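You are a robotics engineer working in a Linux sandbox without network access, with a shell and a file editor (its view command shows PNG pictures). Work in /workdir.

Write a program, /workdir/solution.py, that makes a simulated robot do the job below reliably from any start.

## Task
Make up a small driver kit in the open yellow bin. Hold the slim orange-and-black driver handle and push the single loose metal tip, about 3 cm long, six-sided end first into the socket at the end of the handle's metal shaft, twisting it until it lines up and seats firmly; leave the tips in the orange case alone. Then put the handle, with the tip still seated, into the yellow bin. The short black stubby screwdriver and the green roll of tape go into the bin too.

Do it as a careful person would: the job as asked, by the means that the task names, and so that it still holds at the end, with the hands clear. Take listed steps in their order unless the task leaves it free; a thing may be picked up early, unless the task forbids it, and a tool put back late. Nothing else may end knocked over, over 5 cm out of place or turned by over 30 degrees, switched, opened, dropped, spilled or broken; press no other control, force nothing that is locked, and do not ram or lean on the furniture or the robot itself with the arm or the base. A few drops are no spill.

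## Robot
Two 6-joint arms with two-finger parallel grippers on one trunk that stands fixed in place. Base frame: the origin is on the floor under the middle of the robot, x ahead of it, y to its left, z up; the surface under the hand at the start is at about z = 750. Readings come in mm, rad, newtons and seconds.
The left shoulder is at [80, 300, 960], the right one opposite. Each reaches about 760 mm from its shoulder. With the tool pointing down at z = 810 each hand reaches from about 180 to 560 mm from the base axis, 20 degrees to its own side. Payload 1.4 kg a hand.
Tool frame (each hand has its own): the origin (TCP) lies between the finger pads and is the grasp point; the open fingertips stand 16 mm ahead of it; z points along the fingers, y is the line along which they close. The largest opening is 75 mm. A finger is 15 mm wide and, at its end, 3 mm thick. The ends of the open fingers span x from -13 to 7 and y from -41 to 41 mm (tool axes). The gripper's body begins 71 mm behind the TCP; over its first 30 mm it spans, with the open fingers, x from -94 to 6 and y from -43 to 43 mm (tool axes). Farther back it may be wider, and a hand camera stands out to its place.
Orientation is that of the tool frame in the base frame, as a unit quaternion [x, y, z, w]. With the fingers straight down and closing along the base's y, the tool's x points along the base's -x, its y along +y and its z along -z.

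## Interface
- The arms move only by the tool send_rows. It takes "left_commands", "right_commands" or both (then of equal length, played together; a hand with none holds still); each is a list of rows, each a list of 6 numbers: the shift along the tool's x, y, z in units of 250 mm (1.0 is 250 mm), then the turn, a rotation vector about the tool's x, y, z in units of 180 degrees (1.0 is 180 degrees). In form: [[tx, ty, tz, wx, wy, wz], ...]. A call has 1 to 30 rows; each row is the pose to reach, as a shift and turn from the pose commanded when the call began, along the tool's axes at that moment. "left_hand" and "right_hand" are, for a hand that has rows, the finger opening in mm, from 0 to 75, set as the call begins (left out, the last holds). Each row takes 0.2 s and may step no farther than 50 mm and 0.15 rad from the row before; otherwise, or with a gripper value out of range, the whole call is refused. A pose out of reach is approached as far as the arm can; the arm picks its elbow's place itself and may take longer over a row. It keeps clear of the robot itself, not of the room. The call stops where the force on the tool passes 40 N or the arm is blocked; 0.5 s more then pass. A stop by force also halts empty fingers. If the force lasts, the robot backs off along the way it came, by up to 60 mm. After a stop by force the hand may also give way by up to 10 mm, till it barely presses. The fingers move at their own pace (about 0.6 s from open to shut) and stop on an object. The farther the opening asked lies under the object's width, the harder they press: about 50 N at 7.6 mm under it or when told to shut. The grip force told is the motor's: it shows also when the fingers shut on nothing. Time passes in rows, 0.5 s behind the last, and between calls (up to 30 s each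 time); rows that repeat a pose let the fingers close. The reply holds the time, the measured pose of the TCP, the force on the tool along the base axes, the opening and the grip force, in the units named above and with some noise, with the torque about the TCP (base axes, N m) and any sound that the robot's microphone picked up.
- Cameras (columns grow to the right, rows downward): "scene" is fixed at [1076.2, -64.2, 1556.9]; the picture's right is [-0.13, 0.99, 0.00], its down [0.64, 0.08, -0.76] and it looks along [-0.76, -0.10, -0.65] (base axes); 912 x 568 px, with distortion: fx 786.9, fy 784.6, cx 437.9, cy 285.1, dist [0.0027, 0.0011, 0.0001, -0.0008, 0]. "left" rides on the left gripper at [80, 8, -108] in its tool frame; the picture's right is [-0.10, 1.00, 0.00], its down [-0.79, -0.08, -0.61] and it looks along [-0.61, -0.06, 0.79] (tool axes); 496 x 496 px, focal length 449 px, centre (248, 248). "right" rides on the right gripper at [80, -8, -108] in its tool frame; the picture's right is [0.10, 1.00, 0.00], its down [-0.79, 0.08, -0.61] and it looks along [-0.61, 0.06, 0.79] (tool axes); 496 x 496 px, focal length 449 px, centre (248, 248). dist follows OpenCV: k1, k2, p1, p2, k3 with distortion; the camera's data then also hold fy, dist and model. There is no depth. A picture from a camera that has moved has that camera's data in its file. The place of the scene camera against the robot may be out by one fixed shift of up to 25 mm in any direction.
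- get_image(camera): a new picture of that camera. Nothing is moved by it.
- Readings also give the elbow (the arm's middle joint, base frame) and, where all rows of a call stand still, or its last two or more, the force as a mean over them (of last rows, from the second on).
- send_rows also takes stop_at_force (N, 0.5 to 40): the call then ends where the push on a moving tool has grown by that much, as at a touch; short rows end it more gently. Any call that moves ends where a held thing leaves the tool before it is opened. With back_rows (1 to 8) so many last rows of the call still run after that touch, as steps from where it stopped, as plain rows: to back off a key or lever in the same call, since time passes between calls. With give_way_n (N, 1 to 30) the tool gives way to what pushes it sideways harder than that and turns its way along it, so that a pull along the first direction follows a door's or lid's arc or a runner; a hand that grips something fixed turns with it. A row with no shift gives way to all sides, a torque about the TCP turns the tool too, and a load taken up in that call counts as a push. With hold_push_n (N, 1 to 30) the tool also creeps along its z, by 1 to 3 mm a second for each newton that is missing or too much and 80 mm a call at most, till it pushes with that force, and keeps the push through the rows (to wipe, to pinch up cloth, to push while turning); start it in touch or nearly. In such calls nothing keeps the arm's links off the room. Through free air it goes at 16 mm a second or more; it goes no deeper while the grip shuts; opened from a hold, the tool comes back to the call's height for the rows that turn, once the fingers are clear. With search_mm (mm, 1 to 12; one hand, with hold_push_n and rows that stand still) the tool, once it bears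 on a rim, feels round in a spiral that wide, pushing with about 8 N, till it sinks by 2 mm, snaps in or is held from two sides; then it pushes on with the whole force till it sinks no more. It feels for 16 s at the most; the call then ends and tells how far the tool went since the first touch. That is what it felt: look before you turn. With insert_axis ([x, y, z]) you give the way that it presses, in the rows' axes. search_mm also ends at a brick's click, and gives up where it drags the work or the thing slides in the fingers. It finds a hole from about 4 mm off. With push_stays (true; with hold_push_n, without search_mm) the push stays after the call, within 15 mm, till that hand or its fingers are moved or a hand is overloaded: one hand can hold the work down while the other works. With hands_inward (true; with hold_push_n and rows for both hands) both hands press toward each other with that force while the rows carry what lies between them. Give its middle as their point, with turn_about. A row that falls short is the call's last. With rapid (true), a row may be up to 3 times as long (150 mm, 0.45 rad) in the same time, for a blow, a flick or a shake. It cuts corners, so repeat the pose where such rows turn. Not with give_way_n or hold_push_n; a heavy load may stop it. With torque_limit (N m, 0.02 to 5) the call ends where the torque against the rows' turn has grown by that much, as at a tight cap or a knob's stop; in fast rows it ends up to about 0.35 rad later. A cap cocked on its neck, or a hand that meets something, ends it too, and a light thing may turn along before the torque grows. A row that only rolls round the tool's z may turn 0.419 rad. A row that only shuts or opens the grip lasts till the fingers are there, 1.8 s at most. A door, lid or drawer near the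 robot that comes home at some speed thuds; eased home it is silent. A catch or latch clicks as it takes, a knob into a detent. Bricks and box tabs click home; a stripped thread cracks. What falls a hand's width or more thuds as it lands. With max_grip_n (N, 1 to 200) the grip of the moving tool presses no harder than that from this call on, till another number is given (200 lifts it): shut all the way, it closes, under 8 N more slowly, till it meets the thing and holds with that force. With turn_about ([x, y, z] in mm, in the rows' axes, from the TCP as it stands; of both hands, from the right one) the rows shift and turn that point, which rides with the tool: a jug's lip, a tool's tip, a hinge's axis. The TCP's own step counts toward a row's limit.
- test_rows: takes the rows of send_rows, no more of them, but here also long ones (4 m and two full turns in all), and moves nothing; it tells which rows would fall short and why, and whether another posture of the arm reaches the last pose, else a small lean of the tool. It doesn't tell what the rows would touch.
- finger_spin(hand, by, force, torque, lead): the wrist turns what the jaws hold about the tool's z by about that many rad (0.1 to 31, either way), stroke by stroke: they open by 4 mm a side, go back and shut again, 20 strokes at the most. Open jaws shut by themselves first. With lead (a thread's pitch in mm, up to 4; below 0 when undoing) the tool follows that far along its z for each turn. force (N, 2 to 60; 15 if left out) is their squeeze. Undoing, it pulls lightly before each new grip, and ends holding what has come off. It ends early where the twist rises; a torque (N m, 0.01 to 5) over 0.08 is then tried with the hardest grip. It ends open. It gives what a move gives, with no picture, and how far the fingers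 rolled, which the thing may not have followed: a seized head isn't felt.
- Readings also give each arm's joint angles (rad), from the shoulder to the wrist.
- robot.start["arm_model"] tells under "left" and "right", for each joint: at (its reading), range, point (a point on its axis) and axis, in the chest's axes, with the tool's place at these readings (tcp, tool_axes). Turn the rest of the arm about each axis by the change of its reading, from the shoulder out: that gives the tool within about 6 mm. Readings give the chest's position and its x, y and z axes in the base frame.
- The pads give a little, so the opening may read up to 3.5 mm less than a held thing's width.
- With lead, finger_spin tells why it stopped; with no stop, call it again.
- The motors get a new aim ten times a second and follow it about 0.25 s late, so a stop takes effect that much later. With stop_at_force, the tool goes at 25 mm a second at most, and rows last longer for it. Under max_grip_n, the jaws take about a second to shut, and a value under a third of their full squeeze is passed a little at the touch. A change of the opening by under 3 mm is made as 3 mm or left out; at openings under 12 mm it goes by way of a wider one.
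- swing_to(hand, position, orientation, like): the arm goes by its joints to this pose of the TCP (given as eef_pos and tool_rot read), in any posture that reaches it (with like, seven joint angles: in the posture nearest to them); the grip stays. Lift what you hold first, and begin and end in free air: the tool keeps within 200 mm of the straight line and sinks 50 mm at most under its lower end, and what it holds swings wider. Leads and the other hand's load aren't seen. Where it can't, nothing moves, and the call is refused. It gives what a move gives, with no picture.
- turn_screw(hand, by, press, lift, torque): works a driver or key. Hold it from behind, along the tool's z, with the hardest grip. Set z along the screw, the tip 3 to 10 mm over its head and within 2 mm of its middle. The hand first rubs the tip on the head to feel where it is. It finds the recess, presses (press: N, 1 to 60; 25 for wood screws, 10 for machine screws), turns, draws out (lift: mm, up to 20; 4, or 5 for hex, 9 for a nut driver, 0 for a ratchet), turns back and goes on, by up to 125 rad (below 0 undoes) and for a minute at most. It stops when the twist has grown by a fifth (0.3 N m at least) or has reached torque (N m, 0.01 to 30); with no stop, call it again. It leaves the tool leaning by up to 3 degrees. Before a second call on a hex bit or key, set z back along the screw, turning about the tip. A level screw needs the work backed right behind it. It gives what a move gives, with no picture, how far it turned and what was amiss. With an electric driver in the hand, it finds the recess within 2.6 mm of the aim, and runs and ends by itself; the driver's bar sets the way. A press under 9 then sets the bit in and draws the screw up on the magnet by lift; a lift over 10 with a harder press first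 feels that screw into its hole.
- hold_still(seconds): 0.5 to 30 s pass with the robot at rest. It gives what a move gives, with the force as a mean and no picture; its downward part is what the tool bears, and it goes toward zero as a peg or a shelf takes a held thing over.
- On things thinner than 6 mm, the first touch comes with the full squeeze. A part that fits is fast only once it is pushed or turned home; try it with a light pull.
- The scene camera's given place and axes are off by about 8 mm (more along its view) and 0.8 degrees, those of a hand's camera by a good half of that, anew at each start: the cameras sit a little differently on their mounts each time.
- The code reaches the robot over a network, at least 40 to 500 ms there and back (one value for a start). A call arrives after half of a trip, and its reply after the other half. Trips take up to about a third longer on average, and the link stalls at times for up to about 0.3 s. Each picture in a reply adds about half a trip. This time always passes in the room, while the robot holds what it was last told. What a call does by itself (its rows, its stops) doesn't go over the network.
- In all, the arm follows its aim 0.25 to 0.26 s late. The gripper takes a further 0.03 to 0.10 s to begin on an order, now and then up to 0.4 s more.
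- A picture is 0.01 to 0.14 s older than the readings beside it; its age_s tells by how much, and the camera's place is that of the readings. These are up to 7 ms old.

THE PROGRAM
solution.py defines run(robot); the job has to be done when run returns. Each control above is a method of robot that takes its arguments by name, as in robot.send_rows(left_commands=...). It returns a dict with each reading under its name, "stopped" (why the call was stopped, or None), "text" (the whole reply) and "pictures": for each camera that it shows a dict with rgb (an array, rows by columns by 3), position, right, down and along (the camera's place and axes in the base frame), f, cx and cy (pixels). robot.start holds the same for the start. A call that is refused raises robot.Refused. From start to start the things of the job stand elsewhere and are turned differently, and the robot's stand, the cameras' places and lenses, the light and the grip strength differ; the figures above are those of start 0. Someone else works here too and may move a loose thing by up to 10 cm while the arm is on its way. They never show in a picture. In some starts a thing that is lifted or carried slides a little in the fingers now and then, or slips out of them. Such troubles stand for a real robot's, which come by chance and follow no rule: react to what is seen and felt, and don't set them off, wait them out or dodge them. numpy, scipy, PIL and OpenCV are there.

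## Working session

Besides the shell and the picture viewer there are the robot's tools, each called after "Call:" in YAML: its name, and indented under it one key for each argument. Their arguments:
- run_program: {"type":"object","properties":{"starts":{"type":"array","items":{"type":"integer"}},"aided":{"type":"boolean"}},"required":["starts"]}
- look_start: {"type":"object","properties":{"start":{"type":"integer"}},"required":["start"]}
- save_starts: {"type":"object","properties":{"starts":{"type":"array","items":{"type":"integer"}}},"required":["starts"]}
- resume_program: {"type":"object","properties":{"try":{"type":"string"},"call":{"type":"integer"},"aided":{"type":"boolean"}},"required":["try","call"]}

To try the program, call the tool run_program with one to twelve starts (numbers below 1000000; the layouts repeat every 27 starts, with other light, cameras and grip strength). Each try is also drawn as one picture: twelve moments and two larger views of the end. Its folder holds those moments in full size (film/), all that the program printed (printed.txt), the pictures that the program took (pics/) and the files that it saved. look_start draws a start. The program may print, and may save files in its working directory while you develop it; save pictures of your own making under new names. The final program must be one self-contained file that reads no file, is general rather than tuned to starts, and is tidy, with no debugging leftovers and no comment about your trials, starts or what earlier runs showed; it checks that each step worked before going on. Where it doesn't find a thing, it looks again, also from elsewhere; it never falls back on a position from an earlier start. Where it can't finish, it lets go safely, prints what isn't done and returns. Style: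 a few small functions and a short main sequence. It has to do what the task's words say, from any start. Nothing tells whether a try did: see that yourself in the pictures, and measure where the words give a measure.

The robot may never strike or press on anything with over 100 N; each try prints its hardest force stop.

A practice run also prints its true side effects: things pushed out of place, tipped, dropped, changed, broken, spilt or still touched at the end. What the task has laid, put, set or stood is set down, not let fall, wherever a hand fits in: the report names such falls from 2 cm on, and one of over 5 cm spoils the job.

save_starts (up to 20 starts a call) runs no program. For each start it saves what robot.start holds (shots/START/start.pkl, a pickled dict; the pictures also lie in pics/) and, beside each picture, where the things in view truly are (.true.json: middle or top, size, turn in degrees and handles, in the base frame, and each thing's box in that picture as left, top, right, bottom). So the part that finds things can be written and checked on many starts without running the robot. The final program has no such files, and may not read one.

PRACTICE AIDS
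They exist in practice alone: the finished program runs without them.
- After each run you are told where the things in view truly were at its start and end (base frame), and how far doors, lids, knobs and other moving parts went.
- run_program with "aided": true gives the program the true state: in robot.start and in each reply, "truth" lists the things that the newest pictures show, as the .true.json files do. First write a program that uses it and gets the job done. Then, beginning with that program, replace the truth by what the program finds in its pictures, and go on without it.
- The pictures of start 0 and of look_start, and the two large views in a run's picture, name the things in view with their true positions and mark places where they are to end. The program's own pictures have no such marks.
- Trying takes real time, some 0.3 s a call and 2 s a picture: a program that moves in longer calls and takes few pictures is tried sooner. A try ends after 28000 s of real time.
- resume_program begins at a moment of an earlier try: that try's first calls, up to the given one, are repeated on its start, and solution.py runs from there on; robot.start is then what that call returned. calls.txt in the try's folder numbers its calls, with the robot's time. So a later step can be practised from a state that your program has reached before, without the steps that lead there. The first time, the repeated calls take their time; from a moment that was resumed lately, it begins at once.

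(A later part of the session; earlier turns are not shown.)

```bash
cd /workdir; cat src/f_grip.py
```

```text
# ---------------------------------------------------------------- handling things

LOW, HIGH = 835, 945  # heights of the TCP that clear the things on the mat, and the bin
HAND_BODY = np.array([(x, side * y, z) for side in (-1, 0, 1) for x, y, z in (
    (0, 41, 16), (7, 55, -25), (-25, 55, -25), (7, 68, -68), (-45, 68, -68), (-94, 68, -68), (-94, 43, -101),
    (50, 10, -108), (100, 15, -98), (-100, 45, -166), (0, 45, -166), (-44, 45, -240))])
WIDTH = {"tip": 4, "handle": 18, "stubby": 35, "tape": 16}
SQUEEZE = {"tip": 200, "handle": 200, "stubby": 35, "tape": 25}
SURE = {"tip": 0.7, "handle": 0.6, "stubby": 0.55, "tape": 0.7}


@dataclass
class Grip:
    """How a hand takes a thing: its heading against the thing's, its pitch, the TCP's place ahead of and
    beside the thing's centre, and a skew that the closing fingers take out."""
    turn: float
    pitch: float
    ahead: float
    beside: float = 0
    skew: float = 0

    def pose(self, thing):
        yaw = thing.yaw + self.turn
        p = thing.centre + rz(np.radians(yaw)) @ [self.ahead, self.beside, 0]
        return np.append(p[:2], TABLE + 15), down(yaw + self.skew, self.pitch)


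def wall_grips(pitches):
    return [Grip(turn, pitch, -pitch / 5, beside)
            for turn, pitch, beside in product(range(0, 360, 30), pitches, (-24, 24))]


def any_grips(name):
    pitches = (20, 0, -20, -35)
    if name == "tape":
        return wall_grips(pitches[:3])
    return [Grip(turn, pitch, -pitch / 5, 0, skew) for turn, pitch, skew in product((0, 180), pitches, (0, -25, 25))]


class Bench:
    """Finds, takes and sets down the things of the job."""

    def __init__(self, robot):
        self.arms = Arms(robot)
        self.eyes = Eyes(robot, self.arms)
        self.held = {}  # hand: the thing's name and the grip
        self.last_seen = {}
        self.bin = None

    def free_hands(self):
        return [hand for hand in SIDE if hand not in self.held]

    def bin_distance(self, pose):
        return self.bin.distance(pose[0] + HAND_BODY @ pose[1].T).min() if self.bin else 0

    def comfort(self, hand, pose):
        """From 1 for a pose well within reach and clear of the bin down to 0 for one that cannot be taken."""
        value = min(slack(hand, pose) / 0.3, 1) - 0.25
        if value > 0:
            value = min(value, slack(hand, raised(pose, 25)) / 0.2 - 0.1, self.bin_distance(pose) / 50 - 0.2)
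        return max(value, 0) / 0.75

    def route(self, hand, goal):
        """Joint stations up, across and down to a pose, as low as the bin allows; None if there is no way."""
        start = forward(hand, self.arms.aim(hand))
        for height in (LOW, HIGH):
            up, back = ([inverse(hand, p) for p in column(hand, pose, height)] for pose in (start, goal))
            across = [forward(hand, q) for q in waypoints(hand, [up[-1], back[-1]])]
            if height == HIGH or all(self.bin_distance(pose) > 30 and pose[0][2] > LOW - 20 for pose in across):
                if self.arms.allows(hand, up + back[::-1]):
                    return up + back[::-1]

    def travel(self, hand, goal, gap=None):
        stations = self.route(hand, goal)
        if not stations:
            raise Failed(f"the {hand} arm has no way to {goal[0].round()}")
        self.arms.move(hand, stations, gap)
        self.check_hold(hand)

    def stand_clear(self, hand, point):
        """Take a hand away from a point at which the other is to work. With a load it stays low over the mat."""
        p, R = self.arms.pose(hand)
        if np.linalg.norm((p - point)[:2]) > 300 and (point[1] - p[1]) * SIDE[hand] < -250:
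            return
        if hand in self.held:
            places = FLOOR[::3, ::3].reshape(-1, 3)
            places = places[((point[1] - places[:, 1]) * SIDE[hand] < -310) & (self.eyes.room(places) > 20)]
            for place in sorted(places, key=lambda place: np.linalg.norm(place - p))[:60]:
                pose = np.append(place[:2], LOW), down(bearing(base(hand) - place), self.held[hand][1].pitch)
                if self.comfort(hand, pose) > 0.5 and self.route(hand, pose):
                    return self.travel(hand, pose)
        self.park(hand)

    def park(self, hand):
        out = 30 * SIDE[hand]
        self.travel(hand, (base(hand) + 280 * heading(out) + 15 * UP, down(out + 180)))

    def look_at(self, hand, point, height=HIGH, swing=0):
        """A view of a point on the table from a free hand, or None if the hand cannot get there."""
        yaw = bearing(base(hand) - point) + swing
        for pitch in (10, 0, -10, -20, -30, -40):
            R = down(yaw, pitch)
            eye, sight = R @ self.eyes.given[hand], R @ [-0.55, 0, 1]
            p = point - eye + sight * (height + eye[2] - point[2]) / sight[2]
            out = (p - base(hand)) * [1, 1, 0]
            pose = p + unit(out) * max(0, 240 - np.linalg.norm(out)), R
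            if slack(hand, pose) > 0.1 and (height >= HIGH or self.bin_distance(pose) > 45):
                self.stand_clear(OTHER[hand], p)
                if self.route(hand, pose):
                    self.travel(hand, pose, 75)
                    view = self.eyes.view(hand)
                    self.eyes.chart(view, point, 220)
                    return view

    def sweep(self):
        """Views of the whole table within reach."""
        yield self.eyes.view("scene")
        for inward, radius, hand in product((45, 10, -25, -60), (470, 300), self.free_hands()):
            view = self.look_at(hand, (base(hand) + radius * heading(-inward * SIDE[hand])) * [1, 1, 0] + TABLE * UP)
            if view:
                yield view

    def find_bin(self):
        for view in self.sweep():
            guess, match = spot_bin(view)
            if match > 0.15:
                with suppress(Failed):
                    return self.look_at_bin(guess)
        raise Failed("the bin was not found")

    def look_at_bin(self, guess):
        """Fit the bin from above its back wall, and return that view."""
        for _ in range(3):
            pose = column("right", (guess.point(15, 0, 0), down(guess.yaw + 180, -10)), 975)[-1]
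            self.stand_clear("left", pose[0])
            self.travel("right", pose, None if "right" in self.held else 75)
            view = self.eyes.view("right")
            found, match = fit_bin(view, guess, self.arms.pose("right")[0])
            if match < 0.6:
                found, match = spot_bin(view)
            elif np.linalg.norm(found.centre - guess.centre) < 45 and abs(found.yaw - guess.yaw) < 15:
                self.bin = found
                return view
            if match < 0.2:
                break
            guess = found
        raise Failed("the bin is not where it seemed to be")

    def candidates(self, view, name, centre, reach):
        return [thing for thing in detect(view, name, centre, reach) if not self.bin.covers(thing.centre)]

    def guesses(self, name):
        if name in self.last_seen:
            yield self.last_seen[name]
        for view in self.sweep():
            found = self.candidates(view, name, FLOOR.mean((0, 1)), 520)
            yield from (thing for thing in found if thing.score > 0.6 * SURE[name])

    def examine(self, guess):
        """Look at a guess from high up and then from close by. Returns the thing if it is there."""
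        hand = min(self.free_hands(), key=lambda hand: np.linalg.norm(guess.centre - base(hand)))
        thing, sure = None, SURE[guess.name]
        for swing in (0, 60 * SIDE[hand], -60 * SIDE[hand]):
            view = self.look_at(hand, guess.centre, HIGH, swing)
            found = view and self.candidates(view, guess.name, guess.centre, 160)
            if found and found[0].score > sure:
                thing = guess = found[0]
                view = self.look_at(hand, thing.centre, LOW, swing)
                closer = self.candidates(view, thing.name, thing.centre, 130) if view else [thing]
                if closer and closer[0].score > sure:
                    return closer[0]
            elif found and found[0].score > 0.6 * sure:
                guess = found[0]
            elif guess.score < sure:
                break
        return thing

    def find(self, name):
        for guess in self.guesses(name):
            thing = self.examine(guess)
            if thing:
                self.last_seen[name] = thing
                return thing
        raise Failed(f"the {name} was not found")

    def choose_grip(self, thing, hand, grips):
        """The best of these grips that a hand can take on a thing, or None."""
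        radius = np.linalg.norm((thing.centre - base(hand))[:2])
        natural = np.interp(radius, [200, 320, 480, 620], [20, 0, 0, -30])
        rated = []
        for grip in grips:
            p, R = pose = grip.pose(thing)
            comfort = self.comfort(hand, pose)
            if comfort > 0:
                outer_finger = p + rz(np.radians(thing.yaw + grip.turn)) @ [0, 1.8 * grip.beside, 0]
                room = min(self.eyes.room([outer_finger])[0], 30) if grip.beside else 0
                rated.append((comfort + room / 25 - abs(grip.pitch - natural) / 50 - abs(grip.skew) / 40, grip))
        for _, grip in sorted(rated, key=lambda pair: -pair[0])[:12]:
            self.stand_clear(OTHER[hand], thing.centre)
            if self.route(hand, raised(grip.pose(thing), -8)):
                return grip

    def choose_place(self, name, hand, grip, taker=None, grips=()):
        """Where a hand can lay a thing on bare mat so that `taker` can take it with one of `grips`."""
        for thing in self.last_seen.values():
            self.eyes.mark(thing, False)
        places = FLOOR[::3, ::3].reshape(-1, 3) + SHAPES[name].height * UP
        for arm in (hand, taker or hand):
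            places = places[abs(np.linalg.norm((places - base(arm))[:, :2], axis=1) - 410) < 150]
        things = [Thing(name, place, yaw) for place in places for yaw in range(0, 360, 20)]
        rooms = self.eyes.room([thing.spine() for thing in things]).min(1) - SHAPES[name].radius
        best, top = None, 0
        for k in np.argsort(-rooms):
            space = min(rooms[k], 60) / 30
            if rooms[k] < 20 or space + 1 <= top:
                break
            comfort = self.comfort(hand, grip.pose(things[k]))
            if taker and comfort > max(top - space, 0):
                comfort = min(comfort, max(self.comfort(taker, g.pose(things[k])) for g in grips if not g.skew))
            if comfort > max(top - space, 0.15):
                best, top = things[k], space + comfort
        if not best:
            raise Failed(f"there is no room to lay the {name} down")
        return best

    def check_hold(self, hand):
        if hand in self.held:
            name, _ = self.held[hand]
            if not 0.3 * WIDTH[name] < self.arms.gap(hand) < WIDTH[name] + 4:
                self.release(hand)
                raise Failed(f"the {hand} hand does not hold the {name}")

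    def release(self, hand):
        (name, grip), (p, R) = self.held.pop(hand), self.arms.pose(hand)
        self.last_seen[name] = Thing(name, np.append(p[:2], TABLE), bearing(R[:, 0]) - grip.turn, 1.0)
        self.arms.set_gap(hand, min(max(WIDTH[name], self.arms.gap(hand)) + 12, 75))

    def seated(self):
        return self.arms.sounds[-1:] == ["snap"]

    def in_bin(self, name):
        """Whether a thing was let go at the bin and shows in it."""
        if name not in self.last_seen or self.bin.distance(self.last_seen[name].centre) > 40:
            return False
        found = detect(self.look_at_bin(self.bin), name, self.bin.centre, 140, yellow)
        return any(self.bin.distance(thing.centre) < 15 and thing.score > 0.7 * SURE[name] for thing in found)

    def sight(self, hand, thing):
        """The thing again, as a hand right over it sees it."""
        view = self.eyes.view(hand)
        view.trust = 0.9
        seen = refine(view, match(view, thing.name, thing.centre, 30, 1.5, thing.yaw + np.arange(-12, 13, 6)))
        if seen.score < 0.45:
            raise Failed(f"the {thing.name} does not lie as it did")
        turn = (seen.yaw - thing.yaw + 90) % 180 - 90
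        return replace(seen, yaw=thing.yaw + turn * (thing.name != "tape"))

    def sight_tip(self, hand, tip, table_error):
        """The tip again, placed by its six-sided end, from a hand that stands on the mat round it."""
        view, end = self.eyes.view(hand), tip.centre + 14 * heading(tip.yaw)
        view.origin[2] -= table_error
        seen, score = find_tip_end(view, end, -heading(tip.yaw), 9)
        if score < 0.5:
            raise Failed("the tip does not lie between the fingers")
        return replace(tip, centre=tip.centre + (seen - end) * [1, 1, 0])

    def settle(self, hand, thing, grip):
        """Set the open fingers on the mat round a thing, till they are in place. Returns the thing as last seen."""
        table_error = 0
        for _ in range(6):
            goal = raised(grip.pose(thing), table_error)
            if slack(hand, goal) < 0:
                raise Failed(f"the {thing.name} lies too far away")
            self.arms.touch(hand, goal)
            p = self.arms.pose(hand)[0]
            table_error = p[2] - TABLE - 15
            if table_error > 12:
                raise Failed(f"the fingers came down on top of something at the {thing.name}")
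            self.arms.learn(hand, inverse(hand, (np.append(goal[0][:2], p[2]), goal[1])), 0.8)
            if thing.name == "tip":
                thing = self.sight_tip(hand, thing, table_error)
            ahead, beside, _ = (p - grip.pose(thing)[0]) @ rz(np.radians(thing.yaw + grip.turn))
            exact = thing.name == "tip" and grip.ahead
            if abs(ahead) < (0.9 if exact else 3.5) and abs(beside) < 3.5 and abs(p[2] - goal[0][2]) < 1.5:
                break
        return thing

    def pick(self, hand, thing, grip):
        name, arms = thing.name, self.arms
        height = max(2 * SHAPES[name].height + 10, 24)
        self.travel(hand, raised(grip.pose(thing), height), WIDTH[name] + 18)
        for _ in range(3):
            arms.hover(hand, raised(grip.pose(thing), height))
            before, thing = thing, self.sight(hand, thing)
            if np.linalg.norm(thing.centre - before.centre) < 7 and abs(thing.yaw - before.yaw) < 8:
                break
        if name == "tip" and grip.skew:  # a first pinch turns it square to the fingers
            thing = self.settle(hand, thing, replace(grip, ahead=0))
            arms.set_gap(hand, 0)
            arms.set_gap(hand, WIDTH[name] + 18)
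            thing, grip = replace(thing, yaw=thing.yaw + grip.skew), replace(grip, skew=0)
        self.settle(hand, thing, grip)
        self.held[hand] = name, replace(grip, skew=0)
        arms.set_gap(hand, 0, SQUEEZE[name])
        self.check_hold(hand)
        self.eyes.mark(self.last_seen.pop(name), True)
        self.lift(hand, raised(arms.pose(hand), 10))

    def lift(self, hand, pose, height=LOW):
        self.arms.move(hand, [inverse(hand, p) for p in column(hand, pose, height)])
        self.check_hold(hand)

    def put(self, hand, pose, leeway):
        """Set the held thing down and let go, unless the hand is stopped more than `leeway` too high."""
        self.travel(hand, raised(pose, 20))
        self.arms.touch(hand, pose)
        self.check_hold(hand)
        too_high = self.arms.pose(hand)[0][2] - pose[0][2]
        if too_high < leeway:
            self.arms.follow(hand, [inverse(hand, raised(pose, too_high))])
            self.release(hand)
        self.lift(hand, raised(pose, max(too_high, 0) + 10))
        return hand not in self.held

    def lay_down(self, hand, taker=None, grips=()):
        name, grip = self.held[hand]
        place = self.choose_place(name, hand, grip, taker, grips)
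        if OTHER[hand] in self.free_hands():
            self.look_at(OTHER[hand], place.centre)
            place = self.choose_place(name, hand, grip, taker, grips)
        self.stand_clear(OTHER[hand], place.centre)
        if not self.put(hand, grip.pose(place), 25):
            raise Failed(f"something lies where the {name} was to go")

    def fetch(self, name, hand, grips):
        """Get a thing into a hand with one of these grips, laying it down in between where needed."""
        for _ in range(3):
            for holder, (held, grip) in list(self.held.items()):
                if held == name and holder == hand and grip in grips:
                    return
                if held == name or holder == hand:
                    self.lay_down(holder, *((hand, grips) if held == name else ()))
            thing = self.find(name)
            helpers = sorted(self.free_hands(), key=lambda free: np.linalg.norm(thing.centre - base(free)))
            for taker, choice in [(hand, grips)] + [(helper, any_grips(name)) for helper in helpers]:
                grip = self.choose_grip(thing, taker, choice)
                if grip:
                    self.pick(taker, thing, grip)
                    break
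            else:
                raise Failed(f"the {name} cannot be reached")
        raise Failed(f"the {name} could not be brought into the {hand} hand")

    def recover(self):
        """After a setback, see what the hands still hold and raise them."""
        for hand in SIDE:
            with suppress(Failed):
                self.check_hold(hand)
            with suppress(Failed):
                self.lift(hand, raised(self.arms.pose(hand), 5))
                self.arms.align(hand)

    def clear_hands(self):
        """Lay down whatever is held, and take both hands out of the way."""
        for hand in 2 * list(SIDE):
            with suppress(Failed):
                if hand in self.held:
                    self.lay_down(hand)
                self.park(hand)
```

```bash
cd /workdir; cat src/g_mate.py src/h_main.py; cat dev_tail.py lg.sh
```

```text
# ---------------------------------------------------------------- seating the tip

TIP_GRIPS = [Grip(0, 0, -4.7, 0, skew) for skew in (0, -10, 10, -20, 20, -30, 30)]
HANDLE_GRIPS = [Grip(0, -20, 7)]
SOCKET = np.array([40, 0, -7.5]), ry(np.radians(20)) @ rz(np.pi) @ rx(np.pi / 2)  # roughly, in the left tool's frame
FINGER_EDGE = 6.6
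TILT = [0, 10, 0]
ASIDE = np.array([0.4, 0, 0, 0, 0, 0])  # the left arm's swing away from the right hand


def fit_rod(view, point, axis, parts):
    """Move a rod's axis onto its two edges in a view. Parts are (from, to, radius)."""
    radii = np.array([part[2] for part in parts])
    for reach in (0.9, 0.6, 0.4):
        across, _ = view.frame(point, axis)
        design, offsets, weights = [], [], []
        for k, side in product(range(len(parts)), (-1, 1)):
            s, t = np.arange(*parts[k][:2], 0.2), side * radii[k] + np.arange(-reach, reach, 0.03)
            edge = view.strip(point, axis, across, s, t + 0.2) - view.strip(point, axis, across, s, t - 0.2)
            edge = ndimage.gaussian_filter(np.linalg.norm(edge, axis=2), (1, 3), mode="nearest")
            best = edge.argmax(1)
            design += [[1, along, *side * np.eye(len(parts))[k]] for along in s]
            offsets += list(t[best] - side * radii[k])
            weights += list(ramp(edge.max(1), 0, 0.15) * (best > 0) * (best < len(t) - 1))
        design, robust = np.array(design), np.array(weights)
        for scale in (0.4, 0.3, 0.2, 0.15, 0.1, 0.1):
            normal = design.T * robust @ design + np.diag([0.01, 0.1] + [2] * len(parts))
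            x = np.linalg.solve(normal, design.T * robust @ offsets)
            robust = weights / (1 + ((offsets - design @ x) / scale) ** 2) ** 2
        point, axis, radii = point + across * x[0], unit(axis + across * x[1]), radii + x[2:]
    return point, axis, radii


def find_hole(view, point, axis):
    """The middle of the six-sided hole in the socket's face, and the direction to one of its corners."""
    across, toward = view.frame(point, axis)

    def contrast(centres, twist, apothem, step):
        angles = twist + np.pi / 6 + np.repeat(np.arange(6), 5)[:, None] * np.pi / 3
        normal = np.cos(angles) * toward + np.sin(angles) * across
        rim = apothem * (normal + np.tile(np.linspace(-0.42, 0.42, 5), 6)[:, None] * np.cross(axis, normal))
        outer, inner = (np.log(light(view.sample(centres[:, None] + rim + k * normal)) + 0.05) for k in (step, -step))
        return np.sort(outer - inner, axis=1)[:, :24].mean(1)

    centres = point + np.arange(-3, 3, 0.2)[:, None] * axis
    point = centres[contrast(centres, 0, 2.2, 0.9).argmax()]
    centres = point + grid(0.7, 0.05).reshape(-1, 3) @ [axis, across, toward]
    trials = list(product(np.radians(np.arange(-30, 30, 1.5)), (2.0, 2.1, 2.2, 2.3)))
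    scores = np.array([contrast(centres, *trial, 0.2) for trial in trials])
    trial, centre = np.unravel_index(scores.argmax(), scores.shape)
    return centres[centre], toward * np.cos(trials[trial][0]) + across * np.sin(trials[trial][0])


def find_shaft(view, mouth, axis, reach):
    """The socket's mouth and axis from the orange shaft behind it, and how clearly that shows."""
    behind = 12 * axis + 3 * view.frame(mouth, axis)[1]
    end, score = find_end(view, mouth + behind, axis, orange, 3.85, 12, reach)
    return *fit_rod(view, end - behind, axis, [(3, 10, 4.95), (16, 26, 3.85)])[:2], score


def frame_of(axis, second):
    third = unit(np.cross(axis, second))
    return np.column_stack([axis, np.cross(third, axis), third])


def compose(pose, inner):
    return pose[0] + pose[1] @ inner[0], pose[1] @ inner[1]


def invert(pose):
    return -pose[0] @ pose[1], pose[1].T


def measure_tip(view, pose):
    """The tip's six-sided end in the right tool's frame: x points out of it, y to a corner."""
    p, R = pose
    end, score = find_tip_end(view, p + R @ [18, 0, 14], -R[:, 0], 7)
    ahead = (end - p) @ R[:, 0]
    if score < 0.4 or not 13 < ahead < 22:
        raise Failed("the tip does not sit well in the fingers")
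    end, axis, (radius,) = fit_rod(view, end, -R[:, 0], [(1.5, ahead - 9, 2.15)])
    held_by_flats = radius < 2.13
    return (end - p) @ R, frame_of(-axis @ R, [0, 1, 0]) @ rx(np.pi / 6 * held_by_flats)


def measure_socket(view, pose, expected):
    """The socket in the left tool's frame: x leads into it, y to the corner nearest the expected one."""
    p, R = pose
    mouth, axis, score = find_shaft(view, p + R @ expected[0], R @ expected[1][:, 0], 12)
    if score < 0.4:
        raise Failed("the handle does not sit well in the fingers")
    mouth, corner = find_hole(view, mouth, axis)
    frames = [R.T @ frame_of(axis, corner) @ rx(k * np.pi / 3) for k in range(6)]
    return (mouth - p) @ R, max(frames, key=lambda frame: frame[:, 1] @ expected[1][:, 1])


class Mating:
    """Brings the held tip into the held socket. A key is (offset, turn in degrees, force) of the tip,
    in the socket's frame."""

    def __init__(self, bench):
        self.bench, self.arms, self.eyes = bench, bench.arms, bench.eyes
        self.shift, self.bend = np.zeros(3), np.zeros(3)  # where the readings of the two arms disagree
        self.socket = None
        self.measure()

    def measure(self):
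        self.tip = measure_tip(self.eyes.view("right"), self.arms.pose("right"))
        expected = self.socket or compose(SOCKET, (np.zeros(3), self.tip[1]))
        self.socket = measure_socket(self.eyes.view("left"), self.arms.pose("left"), expected)

    def mouth(self):
        p, R = compose(self.arms.pose("left"), self.socket)
        return p + self.shift, Rotation.from_rotvec(self.bend).as_matrix() @ R

    def offset(self):
        return compose(invert(self.mouth()), compose(self.arms.pose("right"), self.tip))[0]

    def hands_at(self, mouth, apart):
        return {"left": compose(mouth, invert(self.socket)),
                "right": compose(compose(mouth, ([-apart, 0, 0], np.eye(3))), invert(self.tip))}

    def meeting_places(self):
        """Poses of the socket at which each camera sees both parts before the bare mat, the best first."""
        rated, bare = [], ndimage.gaussian_filter(self.eyes.bare, 3)
        for x, y, yaw, roll in product(range(350, 480, 30), range(-80, 250, 30), range(-65, -10, 12), range(30, 91, 15)):
            mouth = np.array([x, y, 830.0]), down(yaw, 0, roll)
            poses = self.hands_at(mouth, 10)
            value = min(self.bench.comfort(hand, pose) for hand, pose in poses.items())
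            if value > 0:
                ground = [mouth[0]]
                for hand, (p, R) in poses.items():
                    ray = mouth[0] - p - R @ self.eyes.place[hand]
                    ground.append(mouth[0] + ray * (TABLE - 830) / ray[2])
                ground = ndimage.map_coordinates(bare, (ground - FLOOR[0, 0]).T[:2] / 10, order=1)
                upright = min(-R[2, 2] for _, R in poses.values())
                rated.append((value + ground.sum() + 2 * upright - abs(yaw + 40) / 300, mouth))
        return [mouth for _, mouth in sorted(rated, key=lambda pair: -pair[0])]

    def meet(self):
        """Bring the right hand to a meeting place, and swing the left one in from outside."""
        bench, arms = self.bench, self.arms
        for mouth in self.meeting_places()[:60:2]:
            bench.stand_clear("left", mouth[0])
            poses = self.hands_at(mouth, 35)
            way = bench.route("right", poses["right"])
            spare = inverse("right", (poses["right"][0] - [35, 0, 0], poses["right"][1]))
            if way and arms.allows("right", [*way, spare]):
                arms.move("right", way)
                left = inverse("left", poses["left"])
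                way = bench.route("left", forward("left", left + ASIDE))
                if way and arms.allows("left", [*way, left]):
                    arms.move("left", way)
                    return arms.move("left", [left])
        raise Failed("there is no place for the hands to meet")

    def look(self, reach):
        """Each camera finds the other hand's part. Returns by how much that moved the socket,
        or infinity where the right camera does not see it."""
        right, left, before = self.eyes.view("right"), self.eyes.view("left"), self.shift
        for reach in (reach, 3):
            mouth, frame = self.mouth()
            seen, axis, score = find_shaft(right, mouth, frame[:, 0], reach)
            if score < 0.65:
                return np.inf
            self.shift, self.bend = self.shift + seen - mouth, self.bend + np.cross(frame[:, 0], axis)
            ray, rise = unit(seen - right.origin), right.frame(seen, axis)[1]
            end, frame = compose(self.arms.pose("right"), self.tip)
            end, back = end - self.shift, Rotation.from_rotvec(-self.bend).apply(-frame[:, 0])
            seen, score = find_end(left, end, back, brass, 2.15, 6, reach)
            if score < 0.4:
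                return reach
            seen, seen_back, _ = fit_rod(left, seen, back, [(1.5, self.tip[0][0] - 8.5, 2.15)])
            across = left.frame(seen, seen_back)[0]
            self.shift = self.shift - ray * ((seen - end) @ across) / (ray @ across)
            self.bend = self.bend - np.cross(axis, rise) * (back @ across) / (rise @ across)
        return np.linalg.norm(self.shift - before)

    def anchor(self):
        self.target, self.rest = self.mouth(), self.arms.joints("left")
        self.arms.trail["left"] = self.arms.command["left"] - self.rest

    def joints(self, offset, turn):
        return inverse("right", compose(compose(self.target, (np.array(offset), turned(turn))), invert(self.tip)))

    def place(self, offset, turn, tolerance):
        """Bring the tip to an offset before the mouth, without touching."""
        self.anchor()
        goal, away = self.joints(offset, turn), self.joints(np.subtract(offset, [14, 0, 0]), turn)
        for gain in (1, 1, 0.6, 0.6, 0.6, 0.6):
            self.arms.ease("right", goal, away)
            error = self.offset() - offset
            if np.linalg.norm(error * [0.5, 1, 1]) < tolerance:
                break
            self.arms.learn("right", goal, gain)
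        self.key = np.array([offset, turn, [0, 0, 0]], float)
        self.bench.check_hold("right")
        self.bench.check_hold("left")

    def press(self, offset, turn, force, rows=8, **options):
        """Go on to a key, the left arm bearing against the right."""
        keys = np.linspace(self.key, [offset, turn, force], rows + 1)[1:]
        paths, self.key = {"left": [], "right": []}, keys[-1]
        for offset, turn, force in keys:
            q, push = self.joints(offset, turn), self.target[1] @ force
            paths["right"].append(q + lean("right", q, self.target[0], push))
            paths["left"].append(self.rest + lean("left", self.rest, self.target[0], -push))
        self.arms.send(paths, **options)

    def depth(self):
        return self.offset()[0] - 0.6 - 0.7 * self.key[2, 0]

    def push(self, force, twist):
        """Push straight in, first letting both arms take up what they are off the line."""
        at = [self.offset()[0], 0, 0]
        self.arms.learn("right", self.joints(at, self.key[1]), 0.5)
        self.arms.learn("left", self.rest, 0.5)
        self.press(at, [twist, 0, 0], [force, 0, 0])

    def aim(self):
        """Line the tip up, a little off the mouth's middle and tilted toward it."""
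        self.measure()
        for apart in (15, 9, 3):
            self.place([-apart, 0, -1], TILT, 3)
            if self.look(16) < np.inf:
                break
        for _ in range(4):
            self.place([-6, 0, -1], TILT, 1.5)
            if self.look(8) < 1.5:
                return self.place([-1.5, 0, -1], TILT, 0.6)
        raise Failed("the cameras do not agree where the socket is")

    def enter(self):
        """Dip one edge into the mouth, slide it to the wall, straighten up and twist till the tip sinks."""
        self.press([0.5, 0, -1], TILT, [0, 0, 0], 3)
        self.press([0, 0, -1], TILT, [1.5, 0, 0], 5)
        self.press([0.3, 0, 0], TILT, [1.5, 0, 1.2])
        self.press([0.5, 0, 0], [0, 0, 0], [1.5, 0, 0.5], 10)
        for twist in (6, -6, 15, -15, 24, -24, 32, None):
            if np.linalg.norm(self.offset()[1:]) > 5 or twist is None:
                self.press([-25, 0, 0], self.key[1], [0, 0, 0])
                return False
            if self.depth() > 4:
                return True
            self.push(3, twist)

    def drive(self):
        """Push till the tip snaps in. Returns whether it did."""
        for force in (3, 5, 8):
            if not self.bench.seated():
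                self.push(force, self.key[1, 0] * 0.5)
        return self.bench.seated()

    def let_go(self):
        """Open the fingers round the tip without pulling at it. Returns how deep it is in."""
        depth = min(self.depth(), self.tip[0][0] - FINGER_EDGE)
        self.press([depth + 1.3, 0, 0], self.key[1], [1, 0, 0])
        del self.bench.held["right"]
        self.press(*self.key, 3, right_hand=28)
        self.press([depth - 4, 0, 0], self.key[1], [0, 0, 0], 5)
        return depth

    def regrip(self):
        """Take the tip farther back, so that the fingers do not meet the socket before it is home."""
        depth = self.let_go()
        self.tip = np.array([21, 0, 11]), self.tip[1]
        self.place([depth, 0, 0], self.key[1], 1.2)
        self.press(*self.key, 4, right_hand=0)
        if self.arms.gap("right") > 0.6:
            self.bench.held["right"] = "tip", TIP_GRIPS[0]

    def withdraw(self):
        p, R = forward("right", self.arms.aim("right"))
        self.arms.move("right", [inverse("right", (p - 32 * R[:, 0], R))])
        self.arms.move("left", [self.arms.aim("left") + ASIDE])

    def seat(self):
        self.meet()
        try:
            if not any(self.aim() or self.enter() for _ in range(4)):
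                raise Failed("the tip did not enter the socket")
            if not self.drive():
                self.regrip()
            if not self.drive():
                raise Failed("the tip did not snap in")
            self.let_go()
        finally:
            self.withdraw()


# ---------------------------------------------------------------- the job

BIN_PLACES = {"handle": (122, -26), "stubby": (122, 18), "tape": (183, 0)}  # from the back wall, from the middle
ATTEMPTS = 5


def find_bin(bench, attempt):
    bench.clear_hands()
    bench.eyes.chart(bench.eyes.view("scene"), FLOOR[0, 0], np.inf)
    bench.find_bin()


def seat_tip(bench, attempt):
    parts = [("handle", "left", HANDLE_GRIPS), ("tip", "right", TIP_GRIPS)]
    for part in parts[::-1] if attempt % 2 else parts:
        bench.fetch(*part)
    Mating(bench).seat()


def bin_pose(bin, name, pitch, spread=1):
    """Where the hand sets a thing down in the bin, leaning so that its body stays between the walls."""
    along, across = np.array(BIN_PLACES[name]) * [1, spread]
    return bin.point(max(along, 122 - 1.1 * pitch), across, 15), down(bin.yaw + 180, pitch, -0.62 * across)


def stow(bench, attempt, name):
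    if bench.in_bin(name):
        return
    if name == "handle" and not bench.seated():
        seat_tip(bench, attempt)
    pitches = (-20, -30, -40) if name == "tape" else (0, -10, -20, -30)
    pitch = next((p for p in pitches if slack("right", raised(bin_pose(bench.bin, name, p), 20)) > 0.1), None)
    if pitch is None:
        raise Failed("the bin is out of reach")
    grips = wall_grips([pitch]) if name == "tape" else [Grip(0, pitch, -24 * (name == "handle") - pitch / 5)]
    bench.fetch(name, "right", grips)
    for spread, leeway in ((1, 15), (0.6, 22), (0, 40)):
        bench.look_at_bin(bench.bin)
        if bench.put("right", bin_pose(bench.bin, name, pitch, spread), leeway):
            break
    if not bench.in_bin(name):
        raise Failed(f"the {name} does not show in the bin")


def persist(bench, step, *arguments):
    """Try a step till it works; returns whether it did."""
    for attempt in range(ATTEMPTS):
        try:
            step(bench, attempt, *arguments)
            return True
        except Failed as failure:
            print(f"Setback: {failure}.")
            bench.recover()
            if attempt:
                bench.clear_hands()
    return False


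def run(robot):
    bench = Bench(robot)
    bin_found = persist(bench, find_bin)
    for name in ("handle", "stubby", "tape"):
        if not (bin_found and persist(bench, stow, name)):
            print(f"Not done: the {name} is not in the bin.")
    if not bench.seated():
        print("Not done: the tip is not seated in the handle.")
    bench.clear_hands()


# ---- development only
import pickle, traceback, time
np.set_printoptions(precision=1, suppress=True, linewidth=200)
_out = open('out.txt', 'w'); _log = []; _st = {'n': 0, 'depth': 0}
def note(*a): print(' ' * _st['depth'] + f"[{_st['n']}]", *a, file=_out, flush=True)
def _fmt(x):
    if isinstance(x, Thing): return f'{x.name}{x.centre[:2]} {x.yaw:.0f} s{x.score:.2f}'
    if isinstance(x, Grip): return f'G({x.turn},{x.pitch},{x.ahead},{x.beside},{x.skew})'
    if isinstance(x, Bin): return f'bin{x.centre[:2]} {x.yaw:.1f}'
    if isinstance(x, tuple) and len(x) == 2 and getattr(x[1], 'shape', 0) == (3, 3): return f'{x[0]} x{x[1][:,0].round(2).tolist()} y{x[1][:,1].round(2).tolist()}'
    if isinstance(x, list) and len(x) > 3: return f'list{len(x)}'
    if isinstance(x, (list, tuple)): return '(' + ', '.join(_fmt(y) for y in x) + ')'
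    if isinstance(x, (float, np.floating)): return f'{x:.2f}'
    if isinstance(x, (str, int, np.ndarray, bool, type(None))): return str(x)
    return ''
def _wrap(owner, name, before=False, extra=None):
    f = owner[name] if isinstance(owner, dict) else getattr(owner, name)
    def g(*a, **k):
        if before: note(name, *map(_fmt, a)); _st['depth'] += 1
        try: r = f(*a, **k)
        except Exception as e:
            if not getattr(e, 'noted', 0): e.noted = 1; note('!!', name, repr(e))
            raise
        finally:
            if before: _st['depth'] -= 1
        if not before: note(name, *map(_fmt, a), '->', _fmt(r), extra(*a) if extra else '')
        return r
    if isinstance(owner, dict): owner[name] = g
    else: setattr(owner, name, g)
for n in ('pick', 'put', 'lay_down', 'find', 'look_at_bin'): _wrap(Bench, n, True)
for n in ('in_bin', 'candidates', 'choose_grip', 'choose_place', 'sight', 'sight_tip'): _wrap(Bench, n)
_wrap(globals(), 'fit_bin')
_wrap(Mating, 'measure', extra=lambda s: f'socket {s.socket[0]} {np.degrees(Rotation.from_matrix((ry(np.radians(20)) @ rz(np.pi) @ rx(np.pi / 2)).T @ s.socket[1]).as_rotvec())} tip {s.tip[0]} {np.degrees(Rotation.from_matrix(s.tip[1]).as_rotvec())}')
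_wrap(Arms, 'touch', extra=lambda s, h, p: s.pose(h)[0] - p[0])
_wrap(Arms, 'set_gap', extra=lambda s, h, *g: s.gap(h))
_wrap(Mating, 'look', extra=lambda s, r: f'shift {s.shift} bend {np.degrees(s.bend)} off {s.offset()}')
for n in ('place', 'press'): _wrap(Mating, n, extra=lambda s, *a: f'off {s.offset()} {s.arms.sounds} gap {s.arms.gap("right")}')
_wrap(Mating, 'meet', extra=lambda s: _fmt(s.mouth()))
_look = Mating.look
def _look2(s, reach):
    r = _look(s, reach); m = s.mouth(); t = compose(s.arms.pose('right'), s.tip)
    back = Rotation.from_rotvec(-s.bend).as_matrix()
    _log.append((_st['n'], 'geo', {'right': (m, t), 'left': (compose(s.arms.pose('left'), s.socket), (t[0] - s.shift, back @ t[1]))}, None, None)); return r
Mating.look = _look2
class _Robot:
    def __init__(s, r): s.r, s.start, s.Refused, s.last = r, r.start, r.Refused, r.start
    def __getattr__(s, name):
        def call(**k):
            _st['n'] += 1; rep = getattr(s.r, name)(**k)
            if name == 'get_image':
                pic = dict(rep['pictures'][k['camera']]); _log.append((_st['n'], k['camera'], pic, {a: b for a, b in s.last.items() if a not in ('pictures', 'truth', 'arm_model', 'text')}, rep.get('truth')))
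            elif name == 'test_rows':
                if 'fall short' in rep['text']: note('test', rep['text'][:130])
            else:
                s.last = rep
                if rep.get('heard'): note('HEARD', rep['heard'])
                if rep['stopped'] or 'out of reach' in rep['text']: note('STOP', rep['stopped'], [v for a, v in rep.items() if 'out of reach' in a])
            return rep
        return call
_run = run
ATTEMPTS = 3
def print(*a, _p=print, **k):
    if 'file' in k: return _p(*a, **k)
    note('PRINT', *a); _p(*a)
_Eyes = Eyes.__init__
def _keep(s, *a): _Eyes(s, *a); _st['eyes'] = s
Eyes.__init__ = _keep
def run(robot):
    try: _run(_Robot(robot))
    except Exception: note(traceback.format_exc()[-900:])
    note('END', _st['eyes'].place, round(time.process_time()))
    pickle.dump(_log, open('log.pkl', 'wb'))
# lg.sh RUN [pattern]
for f in /workdir/runs/$1*/out.txt; do echo "== $f"; grep -v '^  File\|^    \|^ *~\|^$' $f | sed 's/ x\[[^]]*\] y\[[^]]*\]//g; s/-> None//; s/  */ /g' | grep -E "${2:-.}" | cut -c1-${3:-170}; done
```

```bash
cd /workdir; cat src/c_see.py src/d_bin.py src/e_eyes.py
```

```text
# ---------------------------------------------------------------- pictures

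class View:
    """A picture with its camera. Colours are scaled so that the pale mat is white, and its shadows grey."""

    def __init__(self, picture, origin, axes):
        self.origin, self.axes = origin, axes
        self.focal = np.array([picture["f"], picture.get("fy", picture["f"])])
        self.centre = np.array([picture["cx"], picture["cy"]]) - 0.5
        self.dist = picture.get("dist", np.zeros(5))
        rgb = picture["rgb"].astype(np.float32)
        top = rgb.max(2)
        pale = rgb.min(2) > 0.68 * top
        pale &= top >= np.percentile(top[pale], 70)
        image = rgb / np.median(rgb[pale], 0)
        grey = ramp(light(image), 0.2, 0.3) * ramp(np.ptp(image, axis=2) / (light(image) + 0.05), 0.3, 0.15)
        cast = cv2.GaussianBlur(image * grey[..., None], (0, 0), 7) + 0.02
        self.image = image * (cast[..., :1] / cast[..., 2:]) ** np.float32([-0.5, 0, 0.5])
        self.open = np.ones(top.shape, np.float32)
        self.trust = 0.5  # how well a part of a thing is taken to fit where it is out of sight

    def mask_fingers(self, pose, gap):
        """Mark where the camera's own gripper hides the room."""
        p, R = pose
        rows, columns = np.indices(self.open.shape)
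        flat = (np.stack([columns, rows], -1) - self.centre) / self.focal
        eye, ray = (self.origin - p) @ R, np.dstack([flat, self.open]) @ self.axes.T @ R
        step = (eye[0] - 9) / np.maximum(-ray[..., 0], 1e-3)
        y, z = eye[1] + ray[..., 1] * step, eye[2] + ray[..., 2] * step
        y_far = abs(eye[1] + ray[..., 1] * step * (1.2 + (16 - z) / 100))
        beside = abs(y) > gap / 2 + 8 + (16 - z) / 2.5
        self.open *= (z > 19) | ((z > -66) & ((y_far < gap / 2) | beside))

    def pixel(self, points):
        u = ((points - self.origin) @ self.axes).astype(np.float32)
        x, y = np.moveaxis(np.clip(u[..., :2] / np.maximum(u[..., 2:], 1), -1.3, 1.3), -1, 0)
        k1, k2, p1, p2, k3 = self.dist
        r = x * x + y * y
        bent = [x * k + 2 * p1 * x * y + p2 * (r + 2 * x * x), y * k + 2 * p2 * x * y + p1 * (r + 2 * y * y)]
        return (np.stack(bent, -1) * self.focal + self.centre).astype(np.float32)

    def sample(self, points):
        return cv2.remap(self.image, self.pixel(points), None, cv2.INTER_LINEAR)

    def rate(self, colour, points, hidden):
        """How well a table of points shows a colour, from 0 to 1; `hidden` for those out of sight."""
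        pixels = self.pixel(points)
        seen = cv2.remap(self.open, pixels, None, cv2.INTER_NEAREST)
        return np.where(seen, colour(cv2.remap(self.image, pixels, None, cv2.INTER_LINEAR)), hidden)

    def strip(self, start, along, across, s, t):
        return self.sample(start + s[:, None, None] * along + t[None, :, None] * across)

    def frame(self, point, axis):
        """For a rod through a point: the direction across it in the picture, and that toward the camera."""
        across = unit(np.cross(axis, point - self.origin))
        return across, np.cross(axis, across)


def light(c):
    return (c[..., 0] + c[..., 1] + c[..., 2]) / 3


def warmth(c):
    return (c[..., 0] - c[..., 2]) / (c[..., 0] + c[..., 2] + 0.1)


def hue(c):
    return (c[..., 1] - c[..., 2]) / np.maximum(c[..., 0] - c[..., 2], 0.02)


def orange(c):
    return ramp(warmth(c), 0.22, 0.38) * ramp(hue(c), 0.75, 0.65) * ramp(c[..., 0], 0.3, 0.45)


def yellow(c):
    return ramp(warmth(c), 0.1, 0.22) * ramp(hue(c), 0.6, 0.7)


def brass(c):
    return ramp(warmth(c), 0.02, 0.11) * ramp(warmth(c), 0.6, 0.45) * ramp(hue(c), 0.35, 0.55)


def green(c):
    return ramp((c[..., 1] - np.maximum(c[..., 0], c[..., 2])) / (c[..., 1] + 0.05), 0.06, 0.15)


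def black(c):
    return ramp(light(c), 0.6, 0.42) * ramp(abs(c[..., 0] - c[..., 1]), 0.07, 0.035)


def brighter_outside(c):
    """For points in pairs, inside and outside of a dark body."""
    return np.repeat(ramp(light(c[:, 1::2]) / (light(c[:, ::2]) + 0.02), 1.05, 1.5), 2, axis=1)


def dark(c):
    return ramp(light(c), 0.9, 0.5)


def mat(c):
    return ramp(light(c), 0.3, 0.5) * ramp(abs(warmth(c)), 0.16, 0.06) * (1 - green(c))


def other_than(colour):
    return lambda c: 1 - colour(c)


# ---------------------------------------------------------------- finding things on the table

def band(start, end, radius):
    """Points on the near side of a cylinder, as (along, across, toward the camera)."""
    return np.array([(s, radius * t, radius * np.sqrt(1 - t * t))
                     for s in np.linspace(start, end, 8) for t in (-0.85, -0.45, 0, 0.45, 0.85)])


def flanks(colour, start, end, offset):
    """The ground on either side of a rod."""
    return [(colour, np.array([(s, side * (offset + k), 0) for s in np.linspace(start, end, 8) for k in (0, 2)]))
            for side in (-1, 1)]


def outlines(start, end, radius):
    """The two edges of a dark rod."""
    return [(brighter_outside, np.array([(s, side * (radius + k), 0) for s in np.linspace(start, end, 6)
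                                         for k in (-2, 2, -4, 4)])) for side in (-1, 1)]


def ring(height, radii, start=0, end=360):
    return np.array([(height, *(r * heading(a))[:2]) for r in radii for a in np.arange(start, end, 15)])


@dataclass
class Shape:
    """A turned body: its radius, its ends along its axis, the height of its middle over the table, and
    the colours that groups of points show. The first colour is the one that catches the eye."""
    radius: float
    ends: tuple
    height: float
    marks: list


SHAPES = {  # the axis points to the tip's six-sided end, the handle's socket, the stubby's blade
    "tip": Shape(2.2, (-14, 14), 2, [
        (brass, band(-2, 13, 2)), (brass, band(-13, -4, 1)), (mat, ring(0, (20, 26, 32))[:, [1, 2, 0]]),
        *flanks(other_than(brass), -2, 14, 3), *flanks(other_than(brass), -14, -4, 2.3),
        (other_than(brass), band(15, 17, 2)), (other_than(brass), band(-17, -15, 1))]),
    "handle": Shape(9, (-52, 68), 9, [
        (orange, band(-2.5, 15, 8.4)), (orange, band(23, 37, 3.7)), (black, band(-39, -4.5, 9.1)),
        (other_than(orange), band(40.5, 49, 4.8)), *flanks(other_than(orange), 24, 50, 5), *outlines(-37, -6, 9.1)]),
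    "stubby": Shape(17.5, (-20, 70), 17, [
        (black, band(-17, 17, 17)), (black, band(20, 30, 12)), (dark, band(57, 68, 2)),
        *outlines(-14, 10, 17.3),
        (brighter_outside, np.array([(s, t, 0) for t in (-11, -8, 8, 11) for s in (30, 42, 26, 48)])),
        (brighter_outside, np.array([(s, t, 0) for t in (-8, -3, 3, 8) for s in (-17, -30, -14, -38)]))]),
    "tape": Shape(31, (0, 0), 9.5, [
        (green, ring(9.5, (23, 26, 30))), (other_than(green), ring(9.5, (12, 19.5))),
        (other_than(green), np.r_[ring(9.5, (33,), 180), ring(-9.5, (33,), 0, 180)])]),
}


@dataclass
class Thing:
    name: str
    centre: np.ndarray
    yaw: float
    score: float = 0.0

    def spine(self):
        return self.centre + np.linspace(*SHAPES[self.name].ends, 8)[:, None] * heading(self.yaw)


def grid(reach, step):
    """Level offsets up to `reach` either way, as a table."""
    steps = np.arange(-int(reach / step), int(reach / step) + 1) * step
    return np.stack(np.meshgrid(steps, steps, [0], indexing="ij"), -1)[:, :, 0]


def match(view, name, centre, reach, step, yaws):
    """The best fit of a thing's shape within `reach` of `centre`."""
    axes = [UP if name == "tape" else heading(yaw) for yaw in yaws]
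    frames = np.array([[axis, *view.frame(centre, axis)] for axis in axes])
    centres = centre + grid(reach, step).reshape(-1, 3)
    score = 1.0
    for k, (colour, marks) in enumerate(SHAPES[name].marks):
        points = (centres[:, None, None] + marks @ frames).reshape(-1, len(marks), 3)
        score = score * np.sqrt(0.02 + 0.98 * view.rate(colour, points, view.trust if k else 0.1).mean(1))
    best = score >= 0.995 * score.max()
    place, turn = np.divmod(np.flatnonzero(best)[best.sum() // 2], len(yaws))
    return Thing(name, centres[place], yaws[turn] % 360, score.max())


def refine(view, thing):
    for step, turn in ((1.0, 3), (0.4, 1)):
        yaws = thing.yaw + turn * np.arange(-3, 4)
        yaws = {"tape": [0], "tip": [*yaws, *yaws + 180]}.get(thing.name, yaws)
        thing = match(view, thing.name, thing.centre, 4 * step, step, yaws)
    return thing


def detect(view, name, centre, reach, ground=mat):
    """What looks like the named thing within `reach` of `centre`, the best fit first."""
    shape = SHAPES[name]
    step = min(3.0, shape.radius / 2.2)
    points = np.array([centre[0], centre[1], TABLE + shape.height]) + grid(reach, step)
    blob = ndimage.gaussian_filter(view.rate(shape.marks[0][0], points, 0), shape.radius / step, mode="constant")
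    peaks = (blob == ndimage.maximum_filter(blob, int(30 / step))) & (blob > 0.02)
    blob *= cv2.GaussianBlur(view.rate(ground, points, 0.8), (0, 0), min(3 * shape.radius, 40) / step) ** 3
    yaws = [0] if name == "tape" else np.arange(0, 360, 10)
    found = [match(view, name, point, 6 * step + 2, max(step, 1.5), yaws)
             for point in points[peaks][np.argsort(-blob[peaks])[:6]]]
    found = sorted(found, key=lambda thing: -thing.score)[:2]
    return sorted((refine(view, thing) for thing in found), key=lambda thing: -thing.score)


def find_end(view, point, axis, colour, radius, length, reach):
    """The end of a coloured rod that runs along `axis` from near `point`, and how clearly it shows."""
    across, _ = view.frame(point, axis)
    s, t = np.arange(-reach - 4, reach + length, 0.2), np.arange(-reach - radius - 2, reach + radius + 2, 0.2)
    strip = colour(view.strip(point, axis, across, s, t)).astype(np.float32)
    s, t = np.meshgrid(np.arange(-4, length, 0.2), np.arange(-radius - 2, radius + 2, 0.2), indexing="ij")
    rod, front, sides = (s > 0) & (abs(t) < radius), (s < 0) & (abs(t) < radius), (s > 0) & (abs(t) > radius)
    kernel = rod / rod.sum() - front / front.sum() / 2 - sides / sides.sum() / 2
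    score = cv2.matchTemplate(strip, kernel.astype(np.float32), cv2.TM_CCORR)
    i, j = np.unravel_index(score.argmax(), score.shape)
    return point + axis * (0.2 * i - reach) + across * (0.2 * j - reach), score[i, j]


def find_tip_end(view, end, axis, reach):
    """The middle of the tip's six-sided end, whose face shows, and how clearly."""
    rim = 2 * view.frame(end, axis)[1]
    seen, score = find_end(view, end - rim, axis, brass, 2.1, 8, reach)
    return seen + rim, score


FLOOR = np.array([330, 50, TABLE]) + grid(600, 10)


# ---------------------------------------------------------------- the bin

BIN_LENGTH, BIN_WIDTH, BIN_HEIGHT, BIN_FRONT = 235, 150, 125, 65


@dataclass
class Bin:
    """The middle of the bin's floor, and the heading of its length toward the low front wall."""
    centre: np.ndarray
    yaw: float

    def point(self, along, across, height):
        """A point by its distance from the back wall, from the centre line and from the floor."""
        return self.centre + rz(np.radians(self.yaw)) @ [along - BIN_LENGTH / 2, across, height]

    def distance(self, points):
        half = np.array([BIN_LENGTH, BIN_WIDTH, BIN_HEIGHT]) / 2
        local = (points - self.centre) @ rz(np.radians(self.yaw)) - UP * half
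        return np.linalg.norm(np.maximum(abs(local) - half, 0), axis=-1)

    def covers(self, point):
        return self.distance(np.append(point[:2], TABLE + 50)) == 0

    def faces(self):
        corners = np.array([(0, -1), (0, 1), (1, 1), (1, -1)]) * [BIN_LENGTH, BIN_WIDTH / 2]
        tops = (BIN_HEIGHT, BIN_HEIGHT, BIN_FRONT, BIN_HEIGHT)
        faces = [[(*a, 0), (*b, 0), (*b, top), (*a, top)] for a, b, top in zip(corners, np.roll(corners, -1, 0), tops)]
        return np.array([[self.point(*corner) for corner in face] for face in [*faces, np.c_[corners, [0] * 4]]])


def fit_bin(view, guess, hand=None):
    """The bin near a guess whose outline best matches the yellow in a view, and how well it does.
    From a hand at a given place the view's height and tilt are fitted too."""
    colour = yellow(view.image)
    gain = colour - (0.3 + 0.7 * mat(view.image)) * (1 - colour) * view.open

    def outline(x):
        faces = Bin(guess.centre + [x[0], x[1], 0], guess.yaw + x[2] / 2).faces()
        if hand is not None:
            faces = hand + (faces + x[3] * UP - hand) @ turned(heading(guess.yaw + 90) * x[4] / 5)
        mask = np.zeros(gain.shape, np.uint8)
        for pixels in view.pixel(faces):
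            cv2.fillConvexPoly(mask, (pixels * 16).astype(np.int32), 1, shift=4)
        return mask > 0

    x = np.zeros(3 if hand is None else 5)
    for step in (30, 15, 8):
        simplex = x + step * np.r_[np.eye(len(x)), [[-0.3] * len(x)]]
        x = optimize.minimize(lambda x: -gain[outline(x)].sum() / gain.size, x, method="Nelder-Mead",
                              options={"initial_simplex": simplex, "xatol": 0.5, "fatol": 1e-4}).x
    match = gain[outline(x)].sum() / max(colour.sum(), 0.3 * outline(x).sum(), 1)
    return Bin(guess.centre + [x[0], x[1], 0], guess.yaw + x[2] / 2), match


def spot_bin(view):
    """A rough place of the bin, and how well it matches the view."""
    blob = cv2.GaussianBlur(view.rate(yellow, FLOOR + 65 * UP, 0), (0, 0), 5)
    centre = FLOOR.reshape(-1, 3)[blob.argmax()] + 3 * UP
    fits = [fit_bin(view, Bin(centre, bearing(centre) + turn)) for turn in (-45, 0, 45)]
    return max(fits, key=lambda fit: fit[1])


# ---------------------------------------------------------------- the cameras

def camera_axes(picture):
    return np.column_stack([picture["right"], picture["down"], picture["along"]])


def fingertips(gray):
    """The pixels of the two open fingertips, which stand dark before a brighter ground."""
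    gray, found = cv2.GaussianBlur(gray, (0, 0), 0.8), []
    for left, top in ((50, 120), (296, 120)):
        window = gray[top:top + 170, left:left + 150]
        level = (np.percentile(window[-25:], 15) + np.median(window[:60])) / 2
        labels, _ = ndimage.label(window <= level)
        rows, columns = np.nonzero(labels == 1 + np.bincount(labels[-1], minlength=2)[1:].argmax())
        first = rows.min(initial=170)
        found.append([left + np.median(np.append(columns[rows <= first + 3], 75)), top + first - 0.5])
    return np.array(found)


class Eyes:
    """Takes views. Learns from the fingertips where each hand camera sits, and keeps a map of the bare mat."""

    def __init__(self, robot, arms):
        self.robot, self.arms = robot, arms
        self.given, self.place, self.axes, self.brightest = {}, {}, {}, {}
        for hand in SIDE:
            picture, (p, R) = robot.start["pictures"][hand], arms.pose(hand)
            self.given[hand] = self.place[hand] = (picture["position"] - p) @ R
            self.axes[hand] = R.T @ camera_axes(picture)
            self.brightest[hand] = picture["rgb"].mean(2)
        self.bare = np.zeros(FLOOR.shape[:2])

    def calibrate(self, hand, picture):
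        self.brightest[hand] = np.maximum(self.brightest[hand], picture["rgb"].mean(2))
        flat = (fingertips(self.brightest[hand]) + 0.5 - [picture["cx"], picture["cy"]]) / picture["f"]
        rays = np.c_[flat, [1, 1]] @ self.axes[hand].T
        rays /= rays[:, 2:]
        place = [6, 0, 16] - rays.mean(0) * 78 / (rays[1, 1] - rays[0, 1])
        if np.linalg.norm(place - self.given[hand]) < 16 and abs(rays[0, 0] - rays[1, 0]) < 0.03:
            self.place[hand] = place

    def view(self, camera):
        picture = self.robot.get_image(camera=camera)["pictures"][camera]
        if camera == "scene":
            return View(picture, np.array(picture["position"]), camera_axes(picture))
        if self.arms.gap(camera) > 73:
            self.calibrate(camera, picture)
        p, R = self.arms.pose(camera)
        view = View(picture, p + R @ self.place[camera], R @ self.axes[camera])
        view.mask_fingers((p, R), self.arms.gap(camera))
        return view

    def chart(self, view, centre, reach):
        near = np.linalg.norm((FLOOR - centre)[..., :2], axis=-1) < reach
        self.bare = np.where(near, view.rate(mat, FLOOR, self.bare), self.bare)

    def mark(self, thing, bare):
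        apart = np.linalg.norm((FLOOR[:, :, None] - thing.spine())[..., :2], axis=-1).min(-1)
        self.bare[apart < SHAPES[thing.name].radius + 15] = bare

    def room(self, points):
        """How far points lie from anything but bare mat."""
        free = ndimage.distance_transform_edt(np.pad(self.bare[1:-1, 1:-1] > 0.5, 1)) * 10
        return ndimage.map_coordinates(free, (np.array(points) - FLOOR[0, 0]).T[:2] / 10, order=1).T
```

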